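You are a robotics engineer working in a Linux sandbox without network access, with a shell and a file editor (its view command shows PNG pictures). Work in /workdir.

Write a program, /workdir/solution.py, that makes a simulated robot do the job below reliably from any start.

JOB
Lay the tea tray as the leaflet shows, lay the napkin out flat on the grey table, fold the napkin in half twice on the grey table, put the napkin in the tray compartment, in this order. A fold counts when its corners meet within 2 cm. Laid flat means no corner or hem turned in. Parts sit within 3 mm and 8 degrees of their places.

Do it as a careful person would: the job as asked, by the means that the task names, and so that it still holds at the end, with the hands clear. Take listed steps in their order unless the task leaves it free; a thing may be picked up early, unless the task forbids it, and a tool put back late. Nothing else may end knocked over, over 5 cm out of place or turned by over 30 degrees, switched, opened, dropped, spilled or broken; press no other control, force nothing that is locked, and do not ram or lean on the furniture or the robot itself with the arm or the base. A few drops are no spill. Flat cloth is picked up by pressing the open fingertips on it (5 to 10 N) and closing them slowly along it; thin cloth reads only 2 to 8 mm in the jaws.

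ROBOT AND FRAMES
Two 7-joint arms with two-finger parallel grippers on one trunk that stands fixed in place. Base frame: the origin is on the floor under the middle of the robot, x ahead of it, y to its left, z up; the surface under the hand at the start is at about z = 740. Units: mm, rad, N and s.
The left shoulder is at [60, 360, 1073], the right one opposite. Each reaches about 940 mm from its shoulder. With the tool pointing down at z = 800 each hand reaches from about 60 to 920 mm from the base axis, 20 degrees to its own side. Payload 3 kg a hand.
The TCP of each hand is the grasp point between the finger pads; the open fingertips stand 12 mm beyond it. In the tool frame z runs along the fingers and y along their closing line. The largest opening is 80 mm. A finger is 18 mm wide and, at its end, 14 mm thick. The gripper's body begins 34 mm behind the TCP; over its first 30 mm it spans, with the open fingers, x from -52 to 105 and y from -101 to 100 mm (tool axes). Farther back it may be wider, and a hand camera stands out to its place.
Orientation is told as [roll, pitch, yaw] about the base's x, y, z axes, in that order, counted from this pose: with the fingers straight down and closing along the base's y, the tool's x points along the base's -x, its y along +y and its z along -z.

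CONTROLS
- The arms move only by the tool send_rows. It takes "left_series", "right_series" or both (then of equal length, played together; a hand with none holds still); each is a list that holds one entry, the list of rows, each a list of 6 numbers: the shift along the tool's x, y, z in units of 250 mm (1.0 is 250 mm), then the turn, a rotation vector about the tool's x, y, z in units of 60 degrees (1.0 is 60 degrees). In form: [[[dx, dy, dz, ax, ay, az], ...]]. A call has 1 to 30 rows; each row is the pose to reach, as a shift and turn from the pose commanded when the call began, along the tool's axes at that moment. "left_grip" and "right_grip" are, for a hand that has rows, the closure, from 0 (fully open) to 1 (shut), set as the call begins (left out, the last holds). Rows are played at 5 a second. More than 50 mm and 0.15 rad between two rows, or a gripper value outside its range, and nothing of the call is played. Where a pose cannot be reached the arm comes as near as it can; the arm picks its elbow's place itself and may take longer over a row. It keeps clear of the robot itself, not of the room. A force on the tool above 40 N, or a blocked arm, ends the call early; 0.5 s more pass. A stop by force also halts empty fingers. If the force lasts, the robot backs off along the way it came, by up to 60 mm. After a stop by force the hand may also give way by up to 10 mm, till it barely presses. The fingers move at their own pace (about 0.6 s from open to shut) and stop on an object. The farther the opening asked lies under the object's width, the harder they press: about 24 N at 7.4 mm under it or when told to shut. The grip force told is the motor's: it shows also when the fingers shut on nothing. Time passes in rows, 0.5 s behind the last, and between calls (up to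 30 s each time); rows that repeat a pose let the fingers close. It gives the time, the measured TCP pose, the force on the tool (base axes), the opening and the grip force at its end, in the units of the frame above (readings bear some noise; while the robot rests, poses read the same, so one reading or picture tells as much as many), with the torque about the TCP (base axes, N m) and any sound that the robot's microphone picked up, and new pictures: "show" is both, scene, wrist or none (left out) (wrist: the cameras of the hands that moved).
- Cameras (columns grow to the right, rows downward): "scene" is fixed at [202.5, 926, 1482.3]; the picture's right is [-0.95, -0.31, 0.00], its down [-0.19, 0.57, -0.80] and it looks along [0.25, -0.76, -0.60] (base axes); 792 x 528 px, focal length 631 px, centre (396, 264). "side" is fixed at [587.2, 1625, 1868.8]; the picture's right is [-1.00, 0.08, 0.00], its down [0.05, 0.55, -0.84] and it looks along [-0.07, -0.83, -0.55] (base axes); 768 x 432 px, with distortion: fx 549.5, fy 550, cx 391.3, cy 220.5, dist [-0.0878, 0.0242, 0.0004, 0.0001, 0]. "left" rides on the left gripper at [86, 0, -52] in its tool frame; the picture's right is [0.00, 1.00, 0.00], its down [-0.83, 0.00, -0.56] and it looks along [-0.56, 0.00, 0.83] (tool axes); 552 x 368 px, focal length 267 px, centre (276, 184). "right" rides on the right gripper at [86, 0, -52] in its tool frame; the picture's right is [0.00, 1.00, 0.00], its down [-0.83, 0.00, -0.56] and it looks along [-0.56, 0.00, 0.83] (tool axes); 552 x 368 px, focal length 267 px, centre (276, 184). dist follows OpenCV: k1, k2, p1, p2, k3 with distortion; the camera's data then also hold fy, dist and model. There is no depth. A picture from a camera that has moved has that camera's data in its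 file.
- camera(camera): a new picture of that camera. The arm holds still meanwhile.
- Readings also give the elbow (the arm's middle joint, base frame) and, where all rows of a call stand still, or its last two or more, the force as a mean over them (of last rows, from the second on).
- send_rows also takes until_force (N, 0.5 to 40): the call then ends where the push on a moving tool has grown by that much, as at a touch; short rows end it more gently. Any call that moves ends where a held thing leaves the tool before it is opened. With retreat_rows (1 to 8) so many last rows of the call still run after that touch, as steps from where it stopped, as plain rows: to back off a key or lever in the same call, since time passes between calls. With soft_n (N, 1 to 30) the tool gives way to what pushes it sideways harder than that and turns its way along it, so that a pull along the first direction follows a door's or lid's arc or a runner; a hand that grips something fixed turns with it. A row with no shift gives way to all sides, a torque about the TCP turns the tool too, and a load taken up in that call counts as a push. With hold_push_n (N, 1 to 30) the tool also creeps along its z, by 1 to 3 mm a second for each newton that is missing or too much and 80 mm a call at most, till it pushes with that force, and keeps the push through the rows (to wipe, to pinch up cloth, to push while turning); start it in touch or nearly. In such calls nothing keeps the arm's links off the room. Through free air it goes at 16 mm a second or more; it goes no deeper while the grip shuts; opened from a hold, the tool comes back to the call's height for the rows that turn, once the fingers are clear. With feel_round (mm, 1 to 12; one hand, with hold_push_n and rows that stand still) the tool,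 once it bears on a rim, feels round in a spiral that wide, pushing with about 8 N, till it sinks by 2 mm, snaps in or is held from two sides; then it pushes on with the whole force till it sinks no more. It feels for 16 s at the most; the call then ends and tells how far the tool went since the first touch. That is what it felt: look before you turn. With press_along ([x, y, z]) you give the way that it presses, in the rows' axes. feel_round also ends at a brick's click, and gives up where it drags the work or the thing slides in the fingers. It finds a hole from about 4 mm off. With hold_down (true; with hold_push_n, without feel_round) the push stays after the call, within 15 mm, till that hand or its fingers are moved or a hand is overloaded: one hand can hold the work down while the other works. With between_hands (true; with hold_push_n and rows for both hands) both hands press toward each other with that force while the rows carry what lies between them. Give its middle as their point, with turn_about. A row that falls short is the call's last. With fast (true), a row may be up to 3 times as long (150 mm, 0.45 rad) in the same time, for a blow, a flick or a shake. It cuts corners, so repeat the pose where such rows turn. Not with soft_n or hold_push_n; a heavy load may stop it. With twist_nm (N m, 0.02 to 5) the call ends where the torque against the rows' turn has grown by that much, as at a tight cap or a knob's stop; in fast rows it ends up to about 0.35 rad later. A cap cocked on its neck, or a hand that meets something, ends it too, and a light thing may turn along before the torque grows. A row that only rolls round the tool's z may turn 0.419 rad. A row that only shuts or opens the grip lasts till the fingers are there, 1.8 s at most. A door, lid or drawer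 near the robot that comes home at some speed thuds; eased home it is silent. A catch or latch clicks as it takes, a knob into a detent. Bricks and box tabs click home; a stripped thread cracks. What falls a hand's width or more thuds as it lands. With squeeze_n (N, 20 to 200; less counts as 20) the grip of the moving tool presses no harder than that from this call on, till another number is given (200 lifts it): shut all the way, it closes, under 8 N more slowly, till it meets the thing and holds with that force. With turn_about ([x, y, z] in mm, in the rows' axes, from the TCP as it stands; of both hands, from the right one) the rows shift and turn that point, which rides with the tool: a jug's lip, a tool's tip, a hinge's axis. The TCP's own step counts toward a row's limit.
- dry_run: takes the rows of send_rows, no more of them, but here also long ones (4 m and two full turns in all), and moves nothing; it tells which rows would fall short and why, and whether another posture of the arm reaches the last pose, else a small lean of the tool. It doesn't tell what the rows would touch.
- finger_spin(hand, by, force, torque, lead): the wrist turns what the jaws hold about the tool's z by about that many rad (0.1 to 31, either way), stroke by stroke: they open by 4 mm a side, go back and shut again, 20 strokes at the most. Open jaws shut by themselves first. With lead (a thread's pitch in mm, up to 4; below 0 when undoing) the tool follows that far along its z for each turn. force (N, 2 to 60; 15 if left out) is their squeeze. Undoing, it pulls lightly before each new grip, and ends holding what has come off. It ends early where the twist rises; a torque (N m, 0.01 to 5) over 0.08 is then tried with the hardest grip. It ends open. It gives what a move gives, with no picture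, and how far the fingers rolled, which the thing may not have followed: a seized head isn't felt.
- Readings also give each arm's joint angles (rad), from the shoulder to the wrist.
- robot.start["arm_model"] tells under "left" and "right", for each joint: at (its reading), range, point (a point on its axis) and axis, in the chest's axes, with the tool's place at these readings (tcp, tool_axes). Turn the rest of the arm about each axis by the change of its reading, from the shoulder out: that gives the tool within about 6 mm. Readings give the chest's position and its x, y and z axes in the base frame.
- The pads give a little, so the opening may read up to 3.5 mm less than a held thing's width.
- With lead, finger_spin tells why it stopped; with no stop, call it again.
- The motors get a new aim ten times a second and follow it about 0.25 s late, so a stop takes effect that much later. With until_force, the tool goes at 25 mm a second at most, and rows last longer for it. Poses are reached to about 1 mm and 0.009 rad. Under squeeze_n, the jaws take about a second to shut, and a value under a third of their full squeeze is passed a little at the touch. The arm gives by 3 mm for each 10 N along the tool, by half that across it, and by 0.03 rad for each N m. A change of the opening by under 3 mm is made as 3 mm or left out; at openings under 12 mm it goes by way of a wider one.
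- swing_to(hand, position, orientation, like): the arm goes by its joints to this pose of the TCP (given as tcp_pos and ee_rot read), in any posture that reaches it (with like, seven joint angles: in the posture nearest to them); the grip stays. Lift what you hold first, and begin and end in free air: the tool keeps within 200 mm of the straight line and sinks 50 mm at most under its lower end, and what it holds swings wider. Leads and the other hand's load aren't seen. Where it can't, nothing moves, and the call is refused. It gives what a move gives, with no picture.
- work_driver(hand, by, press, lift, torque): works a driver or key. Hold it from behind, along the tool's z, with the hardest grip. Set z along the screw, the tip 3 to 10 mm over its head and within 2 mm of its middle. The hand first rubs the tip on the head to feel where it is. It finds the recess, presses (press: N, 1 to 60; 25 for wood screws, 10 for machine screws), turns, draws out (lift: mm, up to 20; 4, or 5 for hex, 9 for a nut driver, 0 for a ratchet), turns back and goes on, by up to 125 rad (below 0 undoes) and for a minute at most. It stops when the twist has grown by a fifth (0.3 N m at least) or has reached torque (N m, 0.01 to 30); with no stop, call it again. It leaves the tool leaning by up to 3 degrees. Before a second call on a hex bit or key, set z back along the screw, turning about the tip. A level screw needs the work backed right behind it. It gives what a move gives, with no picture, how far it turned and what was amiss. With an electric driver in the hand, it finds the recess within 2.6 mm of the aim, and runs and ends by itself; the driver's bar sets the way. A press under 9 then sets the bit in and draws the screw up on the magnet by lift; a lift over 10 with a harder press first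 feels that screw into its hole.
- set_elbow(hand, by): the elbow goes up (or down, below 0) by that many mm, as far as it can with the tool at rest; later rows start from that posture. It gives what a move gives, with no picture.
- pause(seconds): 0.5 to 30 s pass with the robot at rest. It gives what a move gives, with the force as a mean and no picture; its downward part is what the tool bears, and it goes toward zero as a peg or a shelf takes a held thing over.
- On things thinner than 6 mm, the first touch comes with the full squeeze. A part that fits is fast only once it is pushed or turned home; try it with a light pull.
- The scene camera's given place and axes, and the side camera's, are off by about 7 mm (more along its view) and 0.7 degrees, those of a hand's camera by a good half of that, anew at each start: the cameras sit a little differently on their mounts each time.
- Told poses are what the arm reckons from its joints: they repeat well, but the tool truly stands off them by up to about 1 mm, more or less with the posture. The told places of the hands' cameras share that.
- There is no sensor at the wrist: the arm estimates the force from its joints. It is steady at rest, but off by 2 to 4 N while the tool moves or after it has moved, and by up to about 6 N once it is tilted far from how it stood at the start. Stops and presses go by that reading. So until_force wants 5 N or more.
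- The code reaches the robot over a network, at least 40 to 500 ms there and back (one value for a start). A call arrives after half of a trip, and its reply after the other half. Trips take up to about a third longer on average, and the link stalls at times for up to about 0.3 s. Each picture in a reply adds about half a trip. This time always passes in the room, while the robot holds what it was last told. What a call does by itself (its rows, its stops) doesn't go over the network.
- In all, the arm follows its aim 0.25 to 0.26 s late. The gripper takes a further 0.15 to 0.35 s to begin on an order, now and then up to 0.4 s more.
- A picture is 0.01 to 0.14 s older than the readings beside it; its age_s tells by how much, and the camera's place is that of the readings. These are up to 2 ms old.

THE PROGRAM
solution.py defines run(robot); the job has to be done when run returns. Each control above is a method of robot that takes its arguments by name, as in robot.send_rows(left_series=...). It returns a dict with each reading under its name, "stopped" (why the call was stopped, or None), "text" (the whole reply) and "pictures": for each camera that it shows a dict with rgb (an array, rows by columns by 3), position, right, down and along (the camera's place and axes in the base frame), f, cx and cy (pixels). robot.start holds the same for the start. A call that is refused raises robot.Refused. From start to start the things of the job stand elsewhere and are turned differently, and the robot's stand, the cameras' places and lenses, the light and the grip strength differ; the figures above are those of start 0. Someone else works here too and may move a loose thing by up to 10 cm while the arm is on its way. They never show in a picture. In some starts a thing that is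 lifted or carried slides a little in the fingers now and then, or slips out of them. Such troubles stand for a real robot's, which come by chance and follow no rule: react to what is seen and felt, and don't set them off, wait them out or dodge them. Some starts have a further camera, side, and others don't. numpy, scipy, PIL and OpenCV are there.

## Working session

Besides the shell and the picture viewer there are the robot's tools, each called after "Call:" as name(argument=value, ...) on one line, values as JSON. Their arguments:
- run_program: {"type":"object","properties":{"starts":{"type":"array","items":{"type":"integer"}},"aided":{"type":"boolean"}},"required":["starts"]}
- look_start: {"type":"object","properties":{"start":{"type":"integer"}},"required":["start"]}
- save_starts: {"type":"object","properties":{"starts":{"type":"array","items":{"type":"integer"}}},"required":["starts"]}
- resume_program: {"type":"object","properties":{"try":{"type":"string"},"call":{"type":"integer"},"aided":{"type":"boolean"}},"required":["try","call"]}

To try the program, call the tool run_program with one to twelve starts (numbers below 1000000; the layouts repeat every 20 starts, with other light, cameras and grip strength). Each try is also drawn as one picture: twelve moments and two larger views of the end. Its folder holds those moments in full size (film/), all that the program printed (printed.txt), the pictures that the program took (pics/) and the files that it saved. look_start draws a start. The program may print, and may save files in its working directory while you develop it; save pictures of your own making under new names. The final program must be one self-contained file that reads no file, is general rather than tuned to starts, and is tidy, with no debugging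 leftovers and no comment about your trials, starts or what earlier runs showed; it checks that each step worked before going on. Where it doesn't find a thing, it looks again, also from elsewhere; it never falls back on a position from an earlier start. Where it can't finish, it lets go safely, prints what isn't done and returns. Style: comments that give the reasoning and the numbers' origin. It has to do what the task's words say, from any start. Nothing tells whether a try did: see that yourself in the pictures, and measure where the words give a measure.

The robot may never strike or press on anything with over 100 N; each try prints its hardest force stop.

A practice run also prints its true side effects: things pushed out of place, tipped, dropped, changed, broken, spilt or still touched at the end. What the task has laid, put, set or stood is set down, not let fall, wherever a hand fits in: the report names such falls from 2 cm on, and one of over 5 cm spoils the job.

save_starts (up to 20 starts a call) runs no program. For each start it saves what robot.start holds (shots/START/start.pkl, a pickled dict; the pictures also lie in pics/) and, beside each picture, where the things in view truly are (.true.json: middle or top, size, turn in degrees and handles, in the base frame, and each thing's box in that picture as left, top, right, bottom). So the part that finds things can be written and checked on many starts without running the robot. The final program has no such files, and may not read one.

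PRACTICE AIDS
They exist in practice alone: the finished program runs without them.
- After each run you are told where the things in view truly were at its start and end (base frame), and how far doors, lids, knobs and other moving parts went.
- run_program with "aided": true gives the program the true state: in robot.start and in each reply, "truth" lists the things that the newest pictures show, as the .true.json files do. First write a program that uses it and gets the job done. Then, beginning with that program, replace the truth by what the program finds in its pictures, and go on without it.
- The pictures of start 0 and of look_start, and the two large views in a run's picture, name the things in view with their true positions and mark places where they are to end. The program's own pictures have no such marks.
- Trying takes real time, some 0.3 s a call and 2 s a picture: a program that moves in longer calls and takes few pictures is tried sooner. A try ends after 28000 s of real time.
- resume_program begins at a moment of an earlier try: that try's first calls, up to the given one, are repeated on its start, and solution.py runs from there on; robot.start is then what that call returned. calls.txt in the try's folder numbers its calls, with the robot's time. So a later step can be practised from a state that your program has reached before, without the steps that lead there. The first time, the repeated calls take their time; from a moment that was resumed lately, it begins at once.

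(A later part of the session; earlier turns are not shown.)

```bash
cd /workdir && sed -n 420,460p src/cloth.py; cat src/cloth_eye.py; cat src/dev.py src/xl.py; cat /tmp/e4.py /tmp/e6.py /tmp/e8.py /tmp/e3.py; cat rel.sh rr.sh
```

```text
        room = self.room
        tip = sheet.tips[np.argmin(sheet.tips @ sum(self.leads.values()))]
        line = sheet.mirror_line(0, 0)
        lead = max(heading(bearing(line[1] - line[0]) + bearing(DIAGONALS)), key=lambda way: way @ (tip - sheet.middle))
        bite = 70 if VARIANT else 64
        spot = tip - bite * lead
        goal = apply(room.tray, COMPARTMENT) - at(spot, TABLE)
        for twist in sorted(wrap(bearing(room.tray.R[:, 0]) + bearing(DIAGONALS) - bearing(lead)), key=abs):
            landing = [goal + at((ahead + NAPKIN / 8 ** 0.5 - bite) * heading(bearing(lead) + twist), height) for ahead, height in STOWING]
            offsets = vec(0 * UP, 20 * UP, 250 * UP, at(landing[0], 250), *landing)
            if paths := self.stance([Task(spot, facing(across(lead)), offsets, twist * (np.arange(len(offsets)) > 2))], 80):
                break
        else:
            raise Failed("the hand cannot get from the napkin to the compartment")
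        dbg("STOW", twist, "bite", (SPY.last[:, :2] - spot) @ lead, (SPY.last[:, :2] - spot) @ across(lead)) if SPY.truth else 0
        self.pinch(paths, 80, FIRM)
        dbg(shut(self.room, paths, spot, lead))
        self.carry({hand: path[:-2] for hand, path in paths.items()}, 80)
        dbg(setattr(SPY, 'lead', heading(bearing(lead) + twist)))
        room.move({hand: path[-2:] for hand, path in paths.items()}, step=8)
        self.smooth({hand: shifted(path[-1], -8 * UP) for hand, path in paths.items()}, 80)

    def fold_twice(self):
        sheet = self.spread()
        for number in (1, 2):
            for _ in range(3):
                self.attempt(self.fold, sheet, number)
                sheet = self.look()
                if sheet.spread < 1.3 * 0.5 ** number:
                    break
        return sheet

    def put_away(self, sheet):
        room = self.room
        room.overview()
        self.attempt(self.stow, sheet)
        self.go({}, 80)
        middle = apply(room.tray, COMPARTMENT)
        sheet = Sheet(room.look_round(RIGHT, middle, 250), middle[:2], middle[2])
        dbg(seen(sheet, 2))


# ---------------------------------------------------------------- seeing the napkin

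NAPKIN, PITCH = 315.0, 52.5  # length of its sides, and the distance between its pale stripes
Flaw = namedtuple("Flaw", "hem width spot outward")
DIAGONALS = vec([1, 1], [-1, 1], [-1, -1], [1, -1])  # far left, near left, near right, far right
Corner = namedtuple("Corner", "tip inward sure")


def line_through(points):
    """A point and the direction of the best line through these points, and how far they stray from it."""
    middle = points.mean(0)
    _, spread, axes = np.linalg.svd(points - middle, full_matrices=False)
    return middle, axes[0] * np.sign(axes[0] @ (points[-1] - points[0])), spread[1] / np.sqrt(len(points))


class Sheet:
    """The napkin as it lies, from views on either side of it."""

    def __init__(self, views, middle, ground=TABLE):
        self.level = ground + 1
        self.chart = chart = Chart(middle, vec(330, 380), 1.0)
        yellow = [chart.lay(view, view.colour("yellow"), self.level) for view in views]
        # What stands up shows at a different place in each view, so only what all of them show is under the cloth.
        mask = grown(grown(mean_seen(np.where(np.isnan(yellow), np.nan, np.greater(yellow, 0.5))) > 0.9, 7), -7)
        contours = cv2.findContours(mask.astype(np.uint8), cv2.RETR_EXTERNAL, cv2.CHAIN_APPROX_NONE)[0]
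        if max(map(cv2.contourArea, contours), default=0) < 0.05 * NAPKIN ** 2:  # a heap covers a quarter
            raise Failed("the napkin is not to be seen")
        contour = max(contours, key=cv2.contourArea)
        self.mask = cv2.drawContours(np.zeros(mask.shape, np.uint8), [contour], 0, 1, -1) > 0
        ring = ndimage.gaussian_filter1d(contour[:, 0, ::-1] * chart.cell + chart.origin, 1.5, axis=0, mode="wrap")
        walked = np.cumsum(norm(ring - np.roll(ring, 1, 0)))
        self.outline = np.column_stack([np.interp(np.arange(1, walked[-1]), walked, column) for column in ring.T])  # anticlockwise, 1 mm apart
        self.spread = self.mask.sum() * (chart.cell / NAPKIN) ** 2
        self.middle = chart.points[self.mask].mean(0)
        self.views = views = [view for view in views if view.shows(at(self.middle, self.level))] or views
        self.plain = [np.nanpercentile(chart.lay(view, view.saturation, self.level)[self.mask], 60) for view in views]
        self.depth = ndimage.distance_transform_edt(self.mask)
        self.handles = self.find_handles()
        self.tips = vec(*(corner.tip for corner in self.handles))
        self.skew = norm(self.tips[0] - self.tips[2]) - norm(self.tips[1] - self.tips[3])

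    def paleness(self, points, outward):
        """0 on plain yellow, 0.5 on a stripe and 1 on the table, in the two views taken farthest `outward`."""
        points = at(points, self.level)
        order = sorted(zip(self.views, self.plain), key=lambda pair: (
            pair[0].shows(points).mean() > 0.9, pair[0].camera.p[:2] @ outward), reverse=True)
        return np.array([np.clip(1 - sample(view.saturation, view.project(points)) / plain, 0, 1) for view, plain in order[:2]])

    def corner_at(self, index):
        """The corner that the outline makes here, and how sure it is that this is one of the napkin's own.

        Those are square and plain, and along their hems the first stripe comes after a whole pitch.
        """
        tip = self.outline[index]
        ahead, back = (line_through(self.outline.take(index + way * np.arange(3, 18), 0, mode="wrap"))[1] for way in (1, -1))
        angle = (bearing(back) - bearing(ahead)) % (2 * np.pi)
        inward, striped, plain = heading(bearing(ahead) + angle / 2), [], []
        for way in (1, -1):
            start, along, stray = line_through(self.outline.take(index + way * np.arange(8, 48), 0, mode="wrap"))
            within, start = way * across(along), start + along * ((tip - start) @ along)
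            hem = self.paleness(start + np.arange(9, 60)[:, None, None] * along + vec(9, 11, 13)[:, None] * within, -within).mean(-1).min(0)
            striped.append(np.clip((hem[36:].max() - hem[:29].max()) / 0.3, -1, 1) * np.clip(2.5 - stray, 0, 1))
            cell = self.paleness(start + box(range(9, 30, 2), range(9, 20, 2)) @ vec(along, within), -along - within)
            plain.append(np.clip(1.5 - cell.max(1).min() / 0.25, 0, 1))
        sure = np.max(np.multiply(striped, plain) * np.minimum(1 + np.flip(striped), 1)) * np.clip((2.35 - angle) / 0.45, 0, 1)
        return Corner(tip, inward, max(sure, 0.6 * np.clip((1.45 - angle) / 0.3, 0, 1)))

    def corners(self):
        """Where the outline turns most sharply, anticlockwise."""
        ahead, back = (bearing(np.roll(self.outline, -14 * way, 0) - self.outline) for way in (1, -1))
        angles = (back - ahead) % (2 * np.pi)
        sharpest = angles == ndimage.minimum_filter1d(angles, 25, mode="wrap")
        return [self.corner_at(index) for index in np.flatnonzero(sharpest & (angles < 2.95))]

    def find_handles(self):
        """Four corners to spread it by, in the order of DIAGONALS: those that span most, by preference its own."""
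        corners = self.corners()
        tips, _, sure = map(np.array, zip(*corners))
        fours = np.array(list(itertools.combinations(range(len(corners)), 4)))
        a, b, c, d = tips[fours.T]
        four = fours[np.argmax(np.sum(across(c - a) * (d - b), 1) * np.prod(1 + 0.6 * sure[fours], 1))]
        four = max((np.roll(four, k) for k in range(4)), key=lambda order: np.sum(tips[order] * DIAGONALS))
        return [corners[k] for k in four]

    def foothold(self, point, depth=12):
        """The nearest spot that is at least `depth` within the outline."""
        spots = self.chart.points[self.depth > depth]
        return spots[norm(spots - point).argmin()]

    def mirror_line(self, side, spare):
        """Points along the fold that halves the side after corner `side`, leaving that corner's half `spare` longer."""
        a, b, c, d = np.roll(self.tips, -side, 0)
        breadth, length = a + d - b - c, c + d - a - b
        line = unit(norm(length) * length - norm(breadth) * across(breadth))
        return self.tips.mean(0) - spare * across(line) + np.arange(-200, 200)[:, None] * line

    def flaws(self):
        """Places on the outline where cloth is missing: between the hem and its first stripe, or from the width."""
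        depths = np.arange(-40, 400)
        for a, b, c, d in (np.roll(self.tips, -side, 0) for side in range(4)):
            steps = np.arange(4, max(norm(b - a) - 3, 5), 3)
            shares = steps[:, None] / norm(b - a)
            ways = unit((1 - shares) * (d - a) + shares * (c - b))
            strip = (a + shares * (b - a))[:, None] + depths[:, None] * ways[:, None]
            cloth = self.chart.read(self.mask, strip) > 0.5
            pale = ndimage.uniform_filter(self.paleness(strip[:, :180], -ways.mean(0)).mean(0), (7, 3), mode="nearest")
            edges = np.minimum(cloth.argmax(1), 110)
            hems = PITCH - 15 - vec(*(profile[edge + 15:edge + 64].argmax() for profile, edge in zip(pale, edges)))
            hems -= np.clip(np.percentile(hems, 30), -3, 3)  # the pattern is 2.5 mm off the napkin's middle
            widths = (NAPKIN - len(depths) + edges + cloth[:, ::-1].argmax(1)) * (np.minimum(steps, steps[::-1]) > 30)
            yield from (Flaw(hem, width, points[edge], -way)
                        for hem, width, points, edge, way in zip(hems, widths, strip, edges, ways) if hem > 7 or width > 9)

# ---- dev harness
import pickle as _pk, time as _tm, traceback as _tb
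np.set_printoptions(suppress=True,precision=1,linewidth=220)
_out=open('out.txt','w')
def dbg(*a):
    _out.write(' '.join(('%.3g'%x if abs(x)<100 else '%.1f'%x) if isinstance(x,(float,np.floating)) else str(x) for x in a)+'\n'); _out.flush()
class Spy:
    def __init__(s,robot):
        s._r=robot; s.Refused=robot.Refused; s.log=[]; s.n=0; s.tag=''; s.truth={}
        s.start=robot.start
        if 'left_tcp_pos' not in s.start: s.start=robot.pause(seconds=0.5); s.n+=1
        s.state=s.start; s._t(s.start); s.t0=_tm.time(); s.tl=_tm.process_time()
    def _t(s,r):
        for t in r.get('truth') or []: s.truth[t['name']]=t
    def __getattr__(s,name):
        f=getattr(s._r,name)
        def g(**k):
            cpu=_tm.process_time()-s.tl
            try: r=f(**k)
            except s.Refused as e:
                s.n+=1; dbg('  #%d'%s.n,name,'REFUSED',str(e)[:300]); s.tl=_tm.process_time(); raise
            s.n+=1; s._t(r)
            if 'clock' in r: s.state={a:b for a,b in r.items() if a not in('pictures','truth','text')}
            txt=''
            if 'clock' in r:
                for h in HANDS:
                    if h+'_series' in k or k.get('hand')==h or name=='pause':
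                        txt+=' %s%s%s w%.1f F%s'%(h[0].upper(),np.round(r[h+'_tcp_pos'],1).tolist(),np.round(r[h+'_ee_rot'],2).tolist(),r[h+'_width'],r.get(h+'_mean force',r[h+'_force']))
                txt=txt.replace(', ',',')+' t%.1f'%r['clock']
            ex={a:b for a,b in k.items() if 'series' not in a and a not in('position','orientation')}
            bad={a:b for a,b in r.items() if 'reach' in a or 'short' in a or 'sound' in a or 'heard' in a or 'micro' in a}
            dbg('  #%d'%s.n,name,ex or '',txt,r['stopped'] or '',bad or '','rt%.0f'%(_tm.time()-s.t0),'cpu%.1f'%cpu if cpu>.5 else '')
            for c,p in (r.get('pictures') or {}).items():
                s.log.append(('#%d %s'%(s.n,s.tag),{'pictures':{c:p},'state':s.state,'truth':r.get('truth')}))
            s.tl=_tm.process_time()
            return r
        return g
    def nap(s):
        t=s.truth['napkin']; c=np.array(t['own_corners'])
        dbg('NAP',c.astype(int).tolist(),t['lies_open'],t['top_z'],norm(c-np.roll(c,-1,0)),{k:v for k,v in t.items() if k not in('name','centre','corners','own_corners','lies_open','top_z','box')} or ''); return c
_run=run
def run(robot):
    global SPY
    SPY=Spy(robot)
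    try: _run(SPY)
    except Exception:
        dbg(_tb.format_exc()); print(_tb.format_exc()[-80:])
    finally: _pk.dump(SPY.log,open('log.pkl','wb'))
_NAMES={'teapot':'clay teapot','infuser':'tea infuser','lid':'teapot lid','saucer':'cup saucer','cup':'tea cup','tray':'tea tray','board':'white parts board','table':'grey table','leaflet':'leaflet'}
def off(thing,pose):
    if pose is None: return 'none'
    n=thing if isinstance(thing,str) else thing.name; t=SPY.truth.get(_NAMES[n])
    c=pose.p if isinstance(thing,str) else apply(pose,thing.middle)
    y=np.degrees(bearing(pose.R[:,0])); tl=np.degrees(tilt_of(pose))
    if not t: return '@%s y%.0f t%.0f'%(c,y,tl)
    e=c-vec(*t.get('centre',t.get('top')))
    return '@%s err%s'%(c.round().astype(int),e[:2] if isinstance(thing,str) else e)+(' y%.1f/%.0f'%(y,t['yaw']) if n in('teapot','tray','leaflet') else '')+('' if isinstance(thing,str) else ' t%.1f/%.0f'%(tl,t['tilt']))

import os as _os
START=int(_os.getcwd().split('start')[-1]) if 'start' in _os.getcwd() else 0
VARIANT=START//20%2
_NS=[0]
def seen(s,k=4):
    for i in range(1,k+1): SPY.log[-i]=(SPY.log[-i][0].strip()+' top%d.'%_NS[0],SPY.log[-i][1])
    dbg('SEE',_NS[0],'call',SPY.n,'spread',s.spread,[(k.tip.round().astype(int).tolist(),round(float(k.sure),2)) for k in s.handles]); _NS[0]+=1
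    if 'napkin' in SPY.truth:
        c=SPY.last=SPY.nap()
        if 'lead' in SPY.__dict__: dbg(rel())
    return ''
def rel():
    c=np.array(SPY.truth['napkin']['own_corners']); lead=SPY.lead; d=c[:,:2]-c[:,:2].mean(0); D=norm(c[:,None]-c)
    if D.max()>250: return 'REL1 %s %s'%tuple((vec(-lead,across(lead))@(c[a]-c[b])[:2]).round().astype(int).tolist() for a,b in(((1,0),(2,3)) if D[0,1]<D[0,3] else ((3,0),(2,1))))
    return 'REL back %s side %s max %.0f top %.0f open %s'%((-d@lead).round().astype(int).tolist(),(d@across(lead)).round().astype(int).tolist(),D.max(),SPY.truth['napkin']['top_z'],SPY.truth['napkin']['lies_open'])
def pic(room,h,tag):
    if not SPY.truth: return ''
    SPY.tag=tag; room.robot.camera(camera=h); SPY.tag=''
    return 'PIC %s w %s %s'%(tag,room.width(h),rel())
def shut(room,paths,spot,lead):
    SPY.lead=lead; [pic(room,h,'shut') for h in paths]
    d=(np.array(SPY.truth['napkin']['own_corners'])-SPY.last)[:,:2] if SPY.truth else np.zeros((4,2))
    dbg('SHUT0',((SPY.last[:,:2]-fingertips(min((room.pose(h) for h in paths),key=lambda p:norm(p.p-SPY.last.mean(0)))))@lead).round().astype(int).tolist()) if SPY.truth else 0
    return 'SHUT %s off %s w %s draw %s lat %s'%([h[0] for h in paths],[round(float((fingertips(room.pose(h))-spot)@lead),1) for h in paths],[room.width(h) for h in paths],(d@lead).round().astype(int).tolist(),(d@across(lead)).round().astype(int).tolist())

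import os,re,glob,json
START=int(os.getcwd().split('start')[-1]) if 'start' in os.getcwd() else 0
def setup(robot,parts=True):
    room=Room(robot)
    for f in sorted(glob.glob('/workdir/runs/*_start%d/out.txt'%START)):
        for l in open(f):
            if l.startswith('MOUNT'): room.mount[l.split()[1]]=vec(*re.search(r'\[(.*?)\]',l).group(1).split())/[1,1,1,57,57,57]
    if len(room.mount)<2: room.mount={}; room.survey()
    else:
        for h in HANDS: dbg('MOUNT',h,room.mount[h]*[1,1,1,57,57,57])
    T=json.load(open('/workdir/truth.json'))[str(START%20)]
    P=lambda n,dy=0:Pose(at(T[n].get('centre',T[n].get('top')),740),turn(np.radians(T[n]['yaw']+dy)*UP))
    room.table=P('grey table',-90); room.tray=P('tea tray'); room.leaflet=P('leaflet',90)
    if 'white parts board' in T: room.board=P('white parts board',90)
    if parts:
        for p in SEATS:
            if parts==2: room.parts[p]=room.seat(p)
            elif _NAMES[p.name] in T: room.parts[p]=shifted(P(_NAMES[p.name]),8*UP)
    room.napkin=vec(T['napkin']['centre']); c=Cloth(room)
    c.choose_place()
    return room,c
def home(room):
    for h in HANDS: room.swing(h,LOOKOUT[h])
def variant():
    if 'm_start' in os.getcwd(): return 0
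    k=int(open('/workdir/v/variant').read()); open('/workdir/v/variant','w').write(str(k+1)); dbg('VARIANT',k); return k
def run(robot):
    room,c=setup(robot,True)
    c.put_away(c.fold_twice())
def run(robot):
    room,c=setup(robot,True)
    sheet=c.look()
    for n in (1,2): c.attempt(c.fold,sheet,n); sheet=c.look()
def run(robot):
    global GATHERS,GRIP_AT,GRIP_TO,SWEEP,STOPS
    room,c=setup(robot,True); GATHERS,GRIP_AT,BANK=[(((43,29),(54,36)),[8],0.45),(((43,29),(54,36)),[8],-0.3)][variant()//2]
    LANDING[2]=[(-200,185),(-125,135),(-50,85),(20,50),(45,15)]; STOPS=[5,6,7]
    sheet=c.look(); oc=SPY.last[:,:2].mean(0); ml=sheet.mirror_line; carry=c.carry
    def banked(paths,opening):
        for k,s in zip(range(3,9),(.33,.66,1,1,1,.4)):
            l,r=paths[LEFT][k],paths[RIGHT][k]; m=(l.p+r.p)/2; R=turn(unit(np.cross(UP,l.p-r.p))*BANK*s)
            for h in HANDS: paths[h][k]=Pose(m+R@(paths[h][k].p-m),R@paths[h][k].R)
            dbg('BANK',paths[LEFT][k].p,paths[RIGHT][k].p,[comfort(h,paths[h][k]) for h in HANDS],arm_gap({h:paths[h][k] for h in HANDS},5))
        carry(paths,opening)
    c.carry=banked
    def mirror(side,spare):
        l=ml(side,spare); n=across(l[1]-l[0]); return l+n*((oc-l[0])@n)
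    sheet.mirror_line=mirror
    c.attempt(c.fold,sheet,2); dbg(pic(room,LEFT,'end'),pic(room,RIGHT,'end')[:0])
def run(robot):
    room,c=setup(robot,False); v=variant()
    sheet=c.look(); oc=SPY.last[:,:2].mean(0)
    line=sheet.mirror_line(2,0); a0=bearing(line[1]-line[0])
    lead=max(heading(a0+np.pi/4+np.arange(4)*np.pi/2),key=lambda d:d@(oc-sheet.middle)); SPY.lead=lead; dbg(rel(),'mid',(oc-sheet.middle)@lead)
    d=[72,84,72][v%3]
    spot=oc-d*lead
    goal=apply(room.tray,COMPARTMENT)-at(spot,TABLE)
    for twist in sorted(wrap(bearing(room.tray.R[:,0])+np.pi/4-bearing(lead))+np.arange(-4,5)*np.pi/2,key=abs):
        way=heading(bearing(lead)+twist); w=d-40
        landing=[goal+at((a+112-d)*way,h) for a,h in((-140,145),(-80,100),(-15,w+28),(30,w+14),(12,w/2+6),(0,6))]
        offsets=vec(0*UP,20*UP,200*UP,at(landing[0],200),*landing)
        if paths:=c.stance([Task(spot,facing(across(lead)),offsets,twist*(np.arange(len(offsets))>2))],80): break
    [(h,p)]=paths.items()
    c.pinch(paths,80,FIRM); dbg(shut(room,paths,spot,lead))
    room.move({h:p[1]},step=15); room.move({h:p[2]},step=20); dbg(pic(room,h,'hang')); SPY.tag='hang'; robot.camera(camera='scene'); SPY.tag=''
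    room.move({h:p[3:-2]},step=20); SPY.lead=way; dbg(pic(room,h,'over'))
    room.move({h:p[-2:]},step=8); dbg(pic(room,h,'down'))
    c.smooth({h:shifted(p[-1],-6*UP)},80); dbg(pic(room,h,'open')); c.rise(); c.go({},80)
    middle=apply(room.tray,COMPARTMENT)
    sheet=Sheet(room.look_round(RIGHT,middle,200),middle[:2],middle[2]); dbg(seen(sheet,2))
#!/bin/bash
for d in runs/$1_start*; do r=${d#runs/}; echo "== $r looks $(grep -c ^SEE $d/out.txt)"; ./lg.sh $r '^REL|SHUT|^FOLD|^STOW|Error|Failed|FAILED' 200 | sed 's/ open.*//; s/[(),]//g; s/ off \[[^]]*\]//; s/ lat .*//' | tr -d "'" | tr '\n' ' ' | sed 's/FOLD/\nF/g; s/STOW/\nS/g' | sed '/^$/d'; echo; done
#!/bin/bash
for a in "$@"; do for d in runs/${a}_start*; do echo -n "== ${d#runs/} "; ./lg.sh ${d#runs/} 'PIC (down|end)|Err|SHUT |FAIL' | sed 's/ open 0.*//; s/PIC //; s/REL1\? //; s/ off \[[^]]*\]//; s/ lat .*//; s/,//g' | tr -d "'" | tr '\n' '|' ; echo; done; python3 hang.py $a | grep hang; done
```

```bash
cd /workdir && cat src/core.py src/room.py
```

```text
import itertools
from collections import Counter, namedtuple

import cv2
import numpy as np
from scipy import ndimage
from scipy.optimize import least_squares
from scipy.spatial import cKDTree
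from scipy.spatial.transform import Rotation

# ---------------------------------------------------------------- geometry

LEFT, RIGHT = HANDS = ("left", "right")
OTHER = {LEFT: RIGHT, RIGHT: LEFT}
SIDE = {LEFT: 1.0, RIGHT: -1.0}
UP = np.array([0.0, 0.0, 1.0])
FINGERS_DOWN = np.diag([-1.0, 1.0, -1.0])  # tool axes at roll = pitch = yaw = 0
TABLE = 740.0  # height of the table top, as told
Pose = namedtuple("Pose", "p R")


class Failed(Exception):
    """A step that cannot be completed; the text says why."""


def vec(*values):
    return np.array(values, float)


def norm(v):
    return np.linalg.norm(v, axis=-1)


def unit(v):
    return v / np.maximum(norm(v), 1e-9)[..., None]


def wrap(angle):
    return (angle + np.pi) % (2 * np.pi) - np.pi


def heading(angle):
    return np.stack([np.cos(angle), np.sin(angle)], -1)


def bearing(v):
    return np.arctan2(v[..., 1], v[..., 0])


def across(v):
    """The level vector v turned a quarter turn to its left."""
    return np.stack([-v[..., 1], v[..., 0]], -1)


def at(xy, z):
    xy = np.asarray(xy, float)[..., :2]
    return np.concatenate([xy, np.broadcast_to(z, xy.shape[:-1])[..., None]], -1)


def turn(rotation_vector):
    return Rotation.from_rotvec(rotation_vector).as_matrix()


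def tipped(lean):
    """Rotation that tips the vertical toward `lean`, by the length of `lean` in rad."""
    return turn([-lean[1], lean[0], 0.0])


def lean_of(axis):
    return heading(bearing(axis)) * np.arccos(np.clip(axis[2], -1, 1))


def attitude(yaw, lean=(0.0, 0.0)):
    """Tool axes: fingers down, turned by `yaw`, then the wrist tipped toward `lean`."""
    return tipped(lean) @ turn(yaw * UP) @ FINGERS_DOWN


def shifted(pose, by):
    return Pose(pose.p + by, pose.R)


def drawn_back(pose, by):
    return shifted(pose, -by * pose.R[:, 2])


# ---------------------------------------------------------------- arms

SHOULDER = {hand: vec(60, 360 * SIDE[hand], 1073) for hand in HANDS}
# From arm_model: the wrist lies 207 mm behind the TCP, and the last joint turns
# 2.86 rad either way from a middle that is 0.785 rad inward of the arm's bearing.
WRIST_BACK, YAW_SPAN, YAW_MIDDLE = 207.0, 2.86, 0.785
TIP = 12.0  # fingertips beyond the TCP


def yaw_and_lean(hand, pose):
    """Inverse of attitude(), with the yaw unwrapped into the last joint's range.

    Also gives how far that yaw is from the middle of the range.
    """
    lean = lean_of(-pose.R[:, 2])
    yaw = bearing((tipped(lean).T @ pose.R @ FINGERS_DOWN)[:, 0])
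    wrist = pose.p - WRIST_BACK * pose.R[:, 2]
    middle = bearing(wrist - SHOULDER[hand]) - SIDE[hand] * YAW_MIDDLE
    return middle + wrap(yaw - middle), lean, abs(wrap(yaw - middle))


def wrist_of(hand, pose):
    """Where the forearm ends, and how steeply it runs down to there with the elbow up.

    From arm_model: the upper arm is 327 mm long, the forearm 393 mm, and it ends 88 mm off the tool's axis.
    """
    z, out = pose.R[:, 2], drawn_back(pose, WRIST_BACK).p - SHOULDER[hand]
    radial = unit(at(out, 0))
    wrist = out - 88 * unit(radial - (radial @ z) * z)
    span = np.clip(norm(wrist), 100, 719)
    return SHOULDER[hand] + wrist, np.arccos((span ** 2 + 393 ** 2 - 327 ** 2) / (2 * 393 * span)) - np.arcsin(unit(wrist)[2])


def comfort(hand, pose):
    """How far within the arm's reach a pose is: below 0 it is out of reach, from 1 on easy.

    The elbow's range lets the wrist be 213 to 719 mm from the shoulder. The wrist
    bends back by 0.58 rad from the forearm's end, which is itself bent by 0.21 rad.
    """
    (wrist, slope), z = wrist_of(hand, pose), pose.R[:, 2]
    out = wrist - SHOULDER[hand]
    bend = np.arctan2(-z[2], unit(at(out, 0)) @ z) - slope - 0.21
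    return min((norm(out) - 225) / 60, (700 - norm(out)) / 60, (bend + 0.45) / 0.3,
               (YAW_SPAN - 0.2 - yaw_and_lean(hand, pose)[2]) / 0.6, 1)


def between(hand, a, b, shares):
    """Poses part of the way from a to b, turning the way round that the last joint allows."""
    (yaw_a, lean_a, _), (yaw_b, lean_b, _) = yaw_and_lean(hand, a), yaw_and_lean(hand, b)
    return [Pose(a.p + s * (b.p - a.p), attitude(yaw_a + s * (yaw_b - yaw_a), lean_a + s * (lean_b - lean_a)))
            for s in shares]


def rows_needed(hand, a, b, step):
    (yaw_a, lean_a, _), (yaw_b, lean_b, _) = yaw_and_lean(hand, a), yaw_and_lean(hand, b)
    angle = np.hypot(abs(yaw_b - yaw_a) + 0.4 * norm(lean_b - lean_a), norm(lean_b - lean_a))
    return int(max(norm(b.p - a.p) / step, angle / 0.14)) + 1  # a row may turn 0.15 rad


class Arms:
    """Moves the two hands through poses given in the base frame."""

    def __init__(self, robot):
        self.robot = robot
        self.reading = robot.start

    def pose(self, hand):
        R = Rotation.from_euler("xyz", self.reading[hand + "_ee_rot"]).as_matrix() @ FINGERS_DOWN
        return Pose(vec(*self.reading[hand + "_tcp_pos"]), R)

    def width(self, hand):
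        return self.reading[hand + "_width"]

    def force(self, hand):
        return vec(*self.reading.get(hand + "_mean force", self.reading[hand + "_force"]))

    def series(self, paths):
        arguments = {}
        for hand, path in paths.items():
            now = self.pose(hand)
            arguments[hand + "_series"] = [[
                [*(now.R.T @ (pose.p - now.p) / 250),
                 *(Rotation.from_matrix(now.R.T @ pose.R).as_rotvec() / (np.pi / 3))] for pose in path]]
        return arguments

    def play(self, paths, opening=None, **options):
        """One call of send_rows. True if it was neither stopped nor fell short."""
        arguments = self.series(paths)
        if opening is not None:
            arguments.update({hand + "_grip": float(np.clip(1 - opening / 80, 0, 1)) for hand in paths})
        self.reading = self.robot.send_rows(**arguments, **options)
        return self.reading["stopped"] is None and not any("out of reach" in key for key in self.reading)

    def trace(self, goals, step):
        """Rows through each hand's waypoints; the hands pass their waypoints together."""
        goals = {hand: [goal] if isinstance(goal, Pose) else list(goal) for hand, goal in goals.items()}
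        paths = {hand: [self.pose(hand)] for hand in goals}
        for leg in zip(*goals.values()):
            count = max(rows_needed(hand, paths[hand][-1], goal, step) for hand, goal in zip(goals, leg))
            for hand, goal in zip(goals, leg):
                paths[hand] += between(hand, paths[hand][-1], goal, np.arange(1, count + 1) / count)
        return {hand: path[1:] for hand, path in paths.items()}

    def move(self, goals, step=47.0, opening=None, **options):
        """Straight moves of `step` mm a row (50 allowed), in calls of 30 rows."""
        paths = self.trace(goals, step)
        for start in range(0, len(next(iter(paths.values()))), 30):
            if not self.play({hand: path[start:start + 30] for hand, path in paths.items()}, opening, **options):
                return False
        return True

    def shift(self, hands, by, **options):
        return self.move({hand: shifted(self.pose(hand), by) for hand in hands}, **options)

    def rest(self, hands, rows, **options):
        return self.play({hand: [self.pose(hand)] * rows for hand in hands}, **options)

    def swing(self, hand, goal):
        """By the joints to `goal`, in the posture nearest to the plain one with the elbow up."""
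        azimuth, yaw = bearing(goal.p - SHOULDER[hand]), yaw_and_lean(hand, goal)[0]
        try:
            self.reading = self.robot.swing_to(
                hand=hand, position=goal.p.tolist(),
                like=[-SIDE[hand] * azimuth, 0.3, 0.0, 2.0, 0.0, 0.8, SIDE[hand] * (yaw - azimuth)],
                orientation=Rotation.from_matrix(goal.R @ FINGERS_DOWN).as_euler("xyz").tolist())
        except self.robot.Refused:
            return False
        return self.reading["stopped"] is None


# ---------------------------------------------------------------- the room


def eye_pose(target, distance, yaw=0.0, tilt=0.0):
    """The tool's pose at which its camera looks at `target`, `tilt` ahead of straight down."""
    R = attitude(yaw, (CAMERA_PITCH - tilt) * heading(yaw))
    return Pose(target - distance * (R @ CAMERA.R)[:, 2] - R @ CAMERA.p, R)


# Between them these two views cover the table's front half. A hand with nothing to do waits here.
LOOKOUT = {LEFT: eye_pose(vec(510, 420, TABLE), 440), RIGHT: eye_pose(vec(510, -290, TABLE), 440)}
HANDS_APART = 230.0  # two half widths of a hand, and some air


def hand_boxes(opening):
    """Fingers, palm, camera and wrist as boxes: least and greatest x, half width in y, and z of the front face."""
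    finger = opening / 2
    return vec([-9, 9, finger + 14.5, TIP], [-11, 11, finger + 21, -6], [-11, 11, finger + 27, -14], [-20, 20, 101, -34],
               [-32, 32, 102, -42], [-52, 0, 18, -43], [0, 115, 20, -46], [-55, 55, 55, -100])


def clearance(pose, opening, points, radii=0.0, enough=50):
    """The least distance from the hand to these points or balls, up to `enough`; below zero they are in its way."""
    near = norm(points - drawn_back(pose, 130).p) - radii < 180 + enough
    x, y, z = local(pose, points[near]).T
    x_low, x_high, half, front = hand_boxes(opening).T[..., None]
    back = np.where(front > -100, -115, -280)
    beyond = np.stack([np.maximum(x_low - x, x - x_high), abs(y) - half, np.maximum(z - front, back - z)], -1)
    distances = norm(np.maximum(beyond, 0)) + np.minimum(beyond.max(-1), 0)
    return np.min(distances - np.broadcast_to(radii, near.shape)[near], initial=enough)


def hand_corners(pose, opening):
    return apply(pose, np.vstack([box((low, high), (-half, half), [z]) for low, high, half, z in hand_boxes(opening)]))


def arm_balls(hand, pose):
    """Centres and radii of balls that fill the arm from the hand up to the elbow. The forearm bulges inward."""
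    (wrist, slope), top = wrist_of(hand, pose), drawn_back(pose, WRIST_BACK).p
    inward = SIDE[hand] * np.cross(pose.R[:, 2], unit(top - wrist))
    upward = np.sin(slope) * UP - np.cos(slope) * unit(at(wrist - SHOULDER[hand], 0))
    balls = [(drawn_back(pose, back).p, 52) for back in (110, 155, 200, 245)]
    balls += [(wrist + up * upward + aside * inward, radius) for up, aside, radius in
              ((0, 0, 56), (0, 75, 52), (70, 85, 42), (140, 80, 40), (210, 40, 58), (290, 0, 62), (393, 0, 100))]
    return map(np.array, zip(*balls))


def arm_gap(poses, opening):
    """The least distance between the two arms, with the hands at these poses."""
    balls = {hand: tuple(arm_balls(hand, poses[hand])) for hand in HANDS}
    (left, left_radii), (right, right_radii) = balls.values()
    gaps = [np.min(norm(left[:, None] - right) - left_radii[:, None] - right_radii)]
    shell = np.vstack([box(np.linspace(low, high, 4), np.linspace(-half, half, 7), (z, z - 40))
                       for low, high, half, z in hand_boxes(opening)])
    for hand in HANDS:
        gaps.append(clearance(poses[OTHER[hand]], opening, apply(poses[hand], shell), enough=100))
        gaps.append(clearance(poses[OTHER[hand]], opening, *balls[hand], enough=100))
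    return min(gaps)


def above(hand, point, height, yaw):
    """The pose that points at `point` from `height`, as nearly straight down as the arm's reach allows."""
    outward = unit((point - SHOULDER[hand])[:2])
    poses = [drawn_back(Pose(point, attitude(yaw, lean * outward)), height) for lean in np.linspace(-0.6, 0.6, 13)]
    return max(poses, key=lambda pose: min(comfort(hand, pose), 0.4) - 0.2 * norm(lean_of(-pose.R[:, 2])))


class Room(Arms):
    """Keeps track of where things are, and moves the hands clear of them."""

    def __init__(self, robot):
        super().__init__(robot)
        self.chart = Chart(vec(550, 0), vec(400, 850), 3.0)  # all that the arms reach
        self.mount, self.parts, self.seated = {}, {}, set()
        self.table = self.leaflet = self.board = self.tray = None
        self.napkin = np.zeros((0, 3))
        self.false_leads = []  # places where the part now wanted seemed to be, but from close by was not

    # ------------------------------------------------------------ looking

    def look(self, hand):
        picture = self.robot.camera(camera=hand)["pictures"][hand]
        if hand not in self.mount:
            self.mount[hand] = rough_mount(picture)
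        view = View(picture, self.mount[hand]).hide_fingers(self.width(hand))
        if self.leaflet:  # its pictures of the things must not pass for the things
            view.hide(self.leaflet_points())
        return view

    def look_round(self, hand, point, height, turns=(-0.8, 0.8)):
        """Pictures of a place from above it; turning the wrist takes the camera round it."""
        yaws = bearing(point - SHOULDER[hand]) - SIDE[hand] * 0.3 + vec(*turns)
        now = yaw_and_lean(hand, self.pose(hand))[0]
        views = []
        for yaw in yaws if abs(yaws[0] - now) < abs(yaws[-1] - now) else yaws[::-1]:
            self.go(hand, above(hand, point, height, yaw), opening=80)
            views.append(self.look(hand))
        return views

    def survey(self):
        """Finds the table and what is on it, and the hand cameras' true mounts."""
        views = []
        for poses in ({hand: eye_pose(vec(690, 50 + 230 * SIDE[hand], TABLE), 490, tilt=0.45) for hand in HANDS}, LOOKOUT):
            self.move({hand: [pose, pose] for hand, pose in poses.items()}, opening=80)
            views += [self.look(hand) for hand in HANDS]
        chart, slopes = self.chart, self.chart.slopes(views, TABLE)
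        self.table = chart.best_pose(lambda R: chart.outline(slopes, TABLE_HALF, R), range(-4, 5))
        self.find_tray(views)
        slopes *= self.bare_table(views)[..., None]

        def leaflet_foot(R):
            # Of all the lines on the leaflet, only its foot has plain table in front of it.
            rise, foot = chart.rising(slopes, R[:, 0]), vec(-LEAFLET_HALF[0], 0, 0)
            return (chart.around(rise, (grid((0, LEAFLET_HALF[1]), 3) + foot) @ R.T)
                    - chart.around(rise, (grid((6, LEAFLET_HALF[1]), 3) + foot - vec(16, 0, 0)) @ R.T))
        self.leaflet = chart.best_pose(leaflet_foot, range(-20, 21))
        self.find_board(views)
        for hand, name, model in ((LEFT, "board", board_edges), (RIGHT, "tray", tray_edges)):
            own = views[HANDS.index(hand)::2] + self.look_round(hand, getattr(self, name).p, 270, (-1.3, 0, 1.3))
            self.mount[hand], pose = fine_mount([view.picture for view in own], self.mount[hand], getattr(self, name), model)
            setattr(self, name, pose)
            self.go(hand, LOOKOUT[hand])
            dbg("MOUNT", hand, self.mount[hand] * [1, 1, 1, 57, 57, 57], off(name, pose))
        dbg("ROOM", off("table", self.table), off("leaflet", self.leaflet))

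    def on_table(self, points, margin=15):
        return outside(self.table, TABLE_HALF, points) < -margin

    def bare_table(self, views):
        """The chart's cells that are on the table and clear of the tray and the napkin."""
        return (self.on_table(self.chart.points) & (outside(self.tray, TRAY_HALF, self.chart.points) > 20)
                & ~grown(self.chart.share(views, "yellow", TABLE) > 0, 3))

    def find_tray(self, views):
        chart = self.chart
        wood = chart.share(views, "wood", TABLE + 16) * self.on_table(chart.points, 10)
        rough = chart.best_pose(lambda R: chart.around(wood, grid(TRAY_HALF, chart.cell) @ R.T), range(0, 180, 3))
        poses = [fit(views, nudged(rough, vec(0, 0, 0, 0, 0, way)), tray_edges, LEVEL, (12, 7, 4, 2)) for way in (0, np.pi)]
        # The outline is the same either way round; the rings tell which it is.
        self.tray = max(poses, key=lambda pose: sum(
            scan([view], pose, lambda *seen: tray_edges(*seen)[-4:], grid((9, 9), 1.5), 2.5)[0] for view in views))
        if chart.read(wood, apply(self.tray, grid(TRAY_HALF, 10))).mean() < 0.35:
            raise Failed("the tea tray is not to be seen")

    def find_board(self, views):
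        chart = self.chart
        allowed = self.bare_table(views) & (outside(self.leaflet, LEAFLET_HALF + vec(0, 60), chart.points) > 20)
        slopes = chart.slopes(views, TABLE + BOARD_TOP) * allowed[..., None]
        rough = chart.best_pose(lambda R: chart.outline(slopes, BOARD_HALF, R), range(-90, 90, 3))
        self.board = fit(views, rough, board_edges, LEVEL, (6, 3))

    def overview(self):
        """Looks from both lookouts, and searches anew for whatever is not where it was."""
        for hand in HANDS:
            self.go(hand, LOOKOUT[hand], opening=80)
        views = [self.look(hand) for hand in HANDS]
        riding = {part: compose(inverse(self.tray), self.parts[part]) for part in self.seated}
        self.tray = fit(views, self.tray, tray_edges, LEVEL, (5, 2))
        dbg("TRAY", agreement(views[1:], self.tray, tray_edges)[0], off("tray", self.tray))
        if agreement(views[1:], self.tray, tray_edges)[0] < 0.45:
            self.find_tray(views)
        self.parts.update({part: compose(self.tray, pose) for part, pose in riding.items()})
        self.find_napkin(views)
        self.find_parts(views)

    def find_napkin(self, views):
        """Points that the napkin may fill: those that every view shows yellow. Crumpled, it is about 60 mm high."""
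        on_table = self.on_table(self.chart.points, 0)
        self.napkin = np.vstack([
            at(self.chart.points[::3, ::3][grown(on_table & (self.chart.share(views, "yellow", z) > 0.9), -2)[::3, ::3]], z)
            for z in TABLE + vec(5, 25, 45, 60)])

    def worth_a_look(self, points):
        return np.all([self.on_table(points)] + [norm(points - place[:2]) > 35 for place in self.false_leads], 0)

    def find_parts(self, views):
        """Confirms the parts that are still in their places, then searches what is left of the pictures for the others."""
        lost = []
        for part in (TEAPOT, CUP, LID, SAUCER, INFUSER):  # the most distinct first
            pose = self.parts.get(part)
            near = [view for view in views if pose and view.shows(apply(pose, part.points)).mean() > 0.6]
            if pose and (part in self.seated or not near or max(
                    likeness([view], fit([view], pose, part.edges, LEVEL, (4, 2)), part) for view in near) > 0.45):
                continue
            lost.append(part)
            self.parts.pop(part, None)
        for view, (part, pose) in itertools.product(views, self.parts.items()):
            part.hide(view, pose)
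        for part in lost:
            score, pose = find_part(views, part, self.chart, self.worth_a_look(self.chart.points), self.ground)
            dbg("FOUND", part.name, score, off(part, pose))
            if score > 0.45:
                self.parts[part] = pose
                for view in views:
                    part.hide(view, pose)

    # ------------------------------------------------------------ what is where

    def seat(self, part):
        """The part's place as the leaflet shows it. The teapot's handle (its x) points to the small ring."""
        support, offset = SEATS[part]
        return compose(self.tray if support is None else self.parts[support], Pose(offset, np.eye(3)))

    def sits(self, part, mm, degrees):
        """Whether the part is within these limits of its seat."""
        error = compose(inverse(self.seat(part)), self.parts[part])
        shift, twist = apply(error, part.middle) - part.middle, abs(bearing(error.R[:, 0])) * (part is TEAPOT)
        return max(norm(shift[:2]), abs(shift[2])) < mm and max(tilt_of(error), twist) < np.radians(degrees)

    def ground(self, points):
        return (TABLE + BOARD_TOP * (outside(self.board, BOARD_HALF, points) < 0)
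                + TRAY_FLOOR * (outside(self.tray, TRAY_HALF, points) < 0))

    def leaflet_points(self):
        face = grid(LEAFLET_HALF + vec(0, 15), 16)
        return apply(self.leaflet, at(face, np.minimum(1.55 * (face[:, 0] + LEAFLET_HALF[0]), LEAFLET_TOP)))  # it leans back 33 degrees

    def obstacles(self, *but):
        """Points of the wall at the table's right end and of all that stands on the table, but for the things named."""
        rims = [np.linspace(*ends, 70) for half in (TRAY_HALF, TRAY_HALF - TRAY_WALL) for _, _, ends in sides(half)]
        rims.append(grid((TRAY_HALF[0], TRAY_WALL / 2), 5) + vec(0, DIVIDER_Y, 0))
        wall = box(np.arange(-345, 345, 25), [-TABLE_HALF[1]], np.arange(0, 700, 25))
        return np.vstack([apply(self.tray, at(np.vstack(rims), TRAY_RIM)), apply(self.table, wall), self.leaflet_points(),
                          *([] if "napkin" in but else [self.napkin]),
                          *(apply(pose, part.points) for part, pose in self.parts.items() if part not in but)])

    # ------------------------------------------------------------ moving

    def route(self, hand, goal, load):
        """Waypoints to `goal`: the straight line, or else the least rise and detour that keep clear and within reach.

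        load: points of what the hand holds, in the tool frame.
        """
        start, obstacles, routes = self.pose(hand), self.obstacles(), []
        nearest = cKDTree(obstacles)

        def room_at(pose):
            room = min(clearance(pose, 80, obstacles), arm_gap({hand: pose, OTHER[hand]: self.pose(OTHER[hand])}, 80) / 2)
            if load is not None:
                room = min(room, nearest.query(apply(pose, load[::5]), distance_upper_bound=50)[0].min())
            return min(room / 15, 1 + 3 * comfort(hand, pose), 1)

        enough = min(room_at(start), room_at(goal)) - 0.1
        for rise, outward in itertools.product((None, 0, 40, 80, 130), (0, 70)):
            level = max(start.p[2], goal.p[2]) + (rise or 0)
            ends = [start, goal] if rise is None else [Pose(at(pose.p, level), pose.R) for pose in (start, goal)]
            middle = between(hand, *ends, [0.5])[0]
            points = [ends[0], shifted(middle, outward * unit(at(middle.p - SHOULDER[hand], 0))), ends[1], goal]
            room = min(room_at(pose) for a, b in zip([start] + points, points)
                       for pose in between(hand, a, b, np.linspace(0, 1, rows_needed(hand, a, b, 25) + 1)[1:]))
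            if room >= enough:
                return points
            routes.append((room, points))
        dbg("NO CLEAR ROUTE", enough, [r[0] for r in routes])
        return best_of(routes)

    def go(self, hand, goal, load=None, opening=None):
        """Through free air to `goal`."""
        def raised(pose):
            return Pose(at(pose.p, max(pose.p[2], TABLE + 150)), pose.R)  # above the lidded teapot

        # Straight lines wind the arm up little by little, till its elbow is at the wall or a joint at its
        # limit. So long ways with an empty hand go by the joints, and end in the plain posture.
        far = load is None and (norm((goal.p - self.pose(hand).p)[:2]) > 120 or norm(goal.p - self.pose(hand).p) > 170)
        for by_joints, outward in ((far, 0), (True, 0), (True, 120)):
            if by_joints:
                # Close under its shoulder the arm can jam at the ends of its wrist joints; outward it comes free.
                start = shifted(raised(self.pose(hand)), outward * unit(at(self.pose(hand).p - SHOULDER[hand], 0)))
                if norm(start.p - self.pose(hand).p) > 5:
                    self.move({hand: start}, opening=opening)
                self.swing(hand, raised(goal))
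            if rows_needed(hand, self.pose(hand), goal, 3) == 1 and (opening or 0) < self.width(hand) + 3:
                return
            if self.move({hand: self.route(hand, goal, load)}, step=47 if load is None else 35, opening=opening):
                return
            if "left the tool" in (self.reading["stopped"] or ""):
                raise Failed("it slipped out of the fingers")
        raise Failed(f"the {hand} hand does not get to its goal")
```

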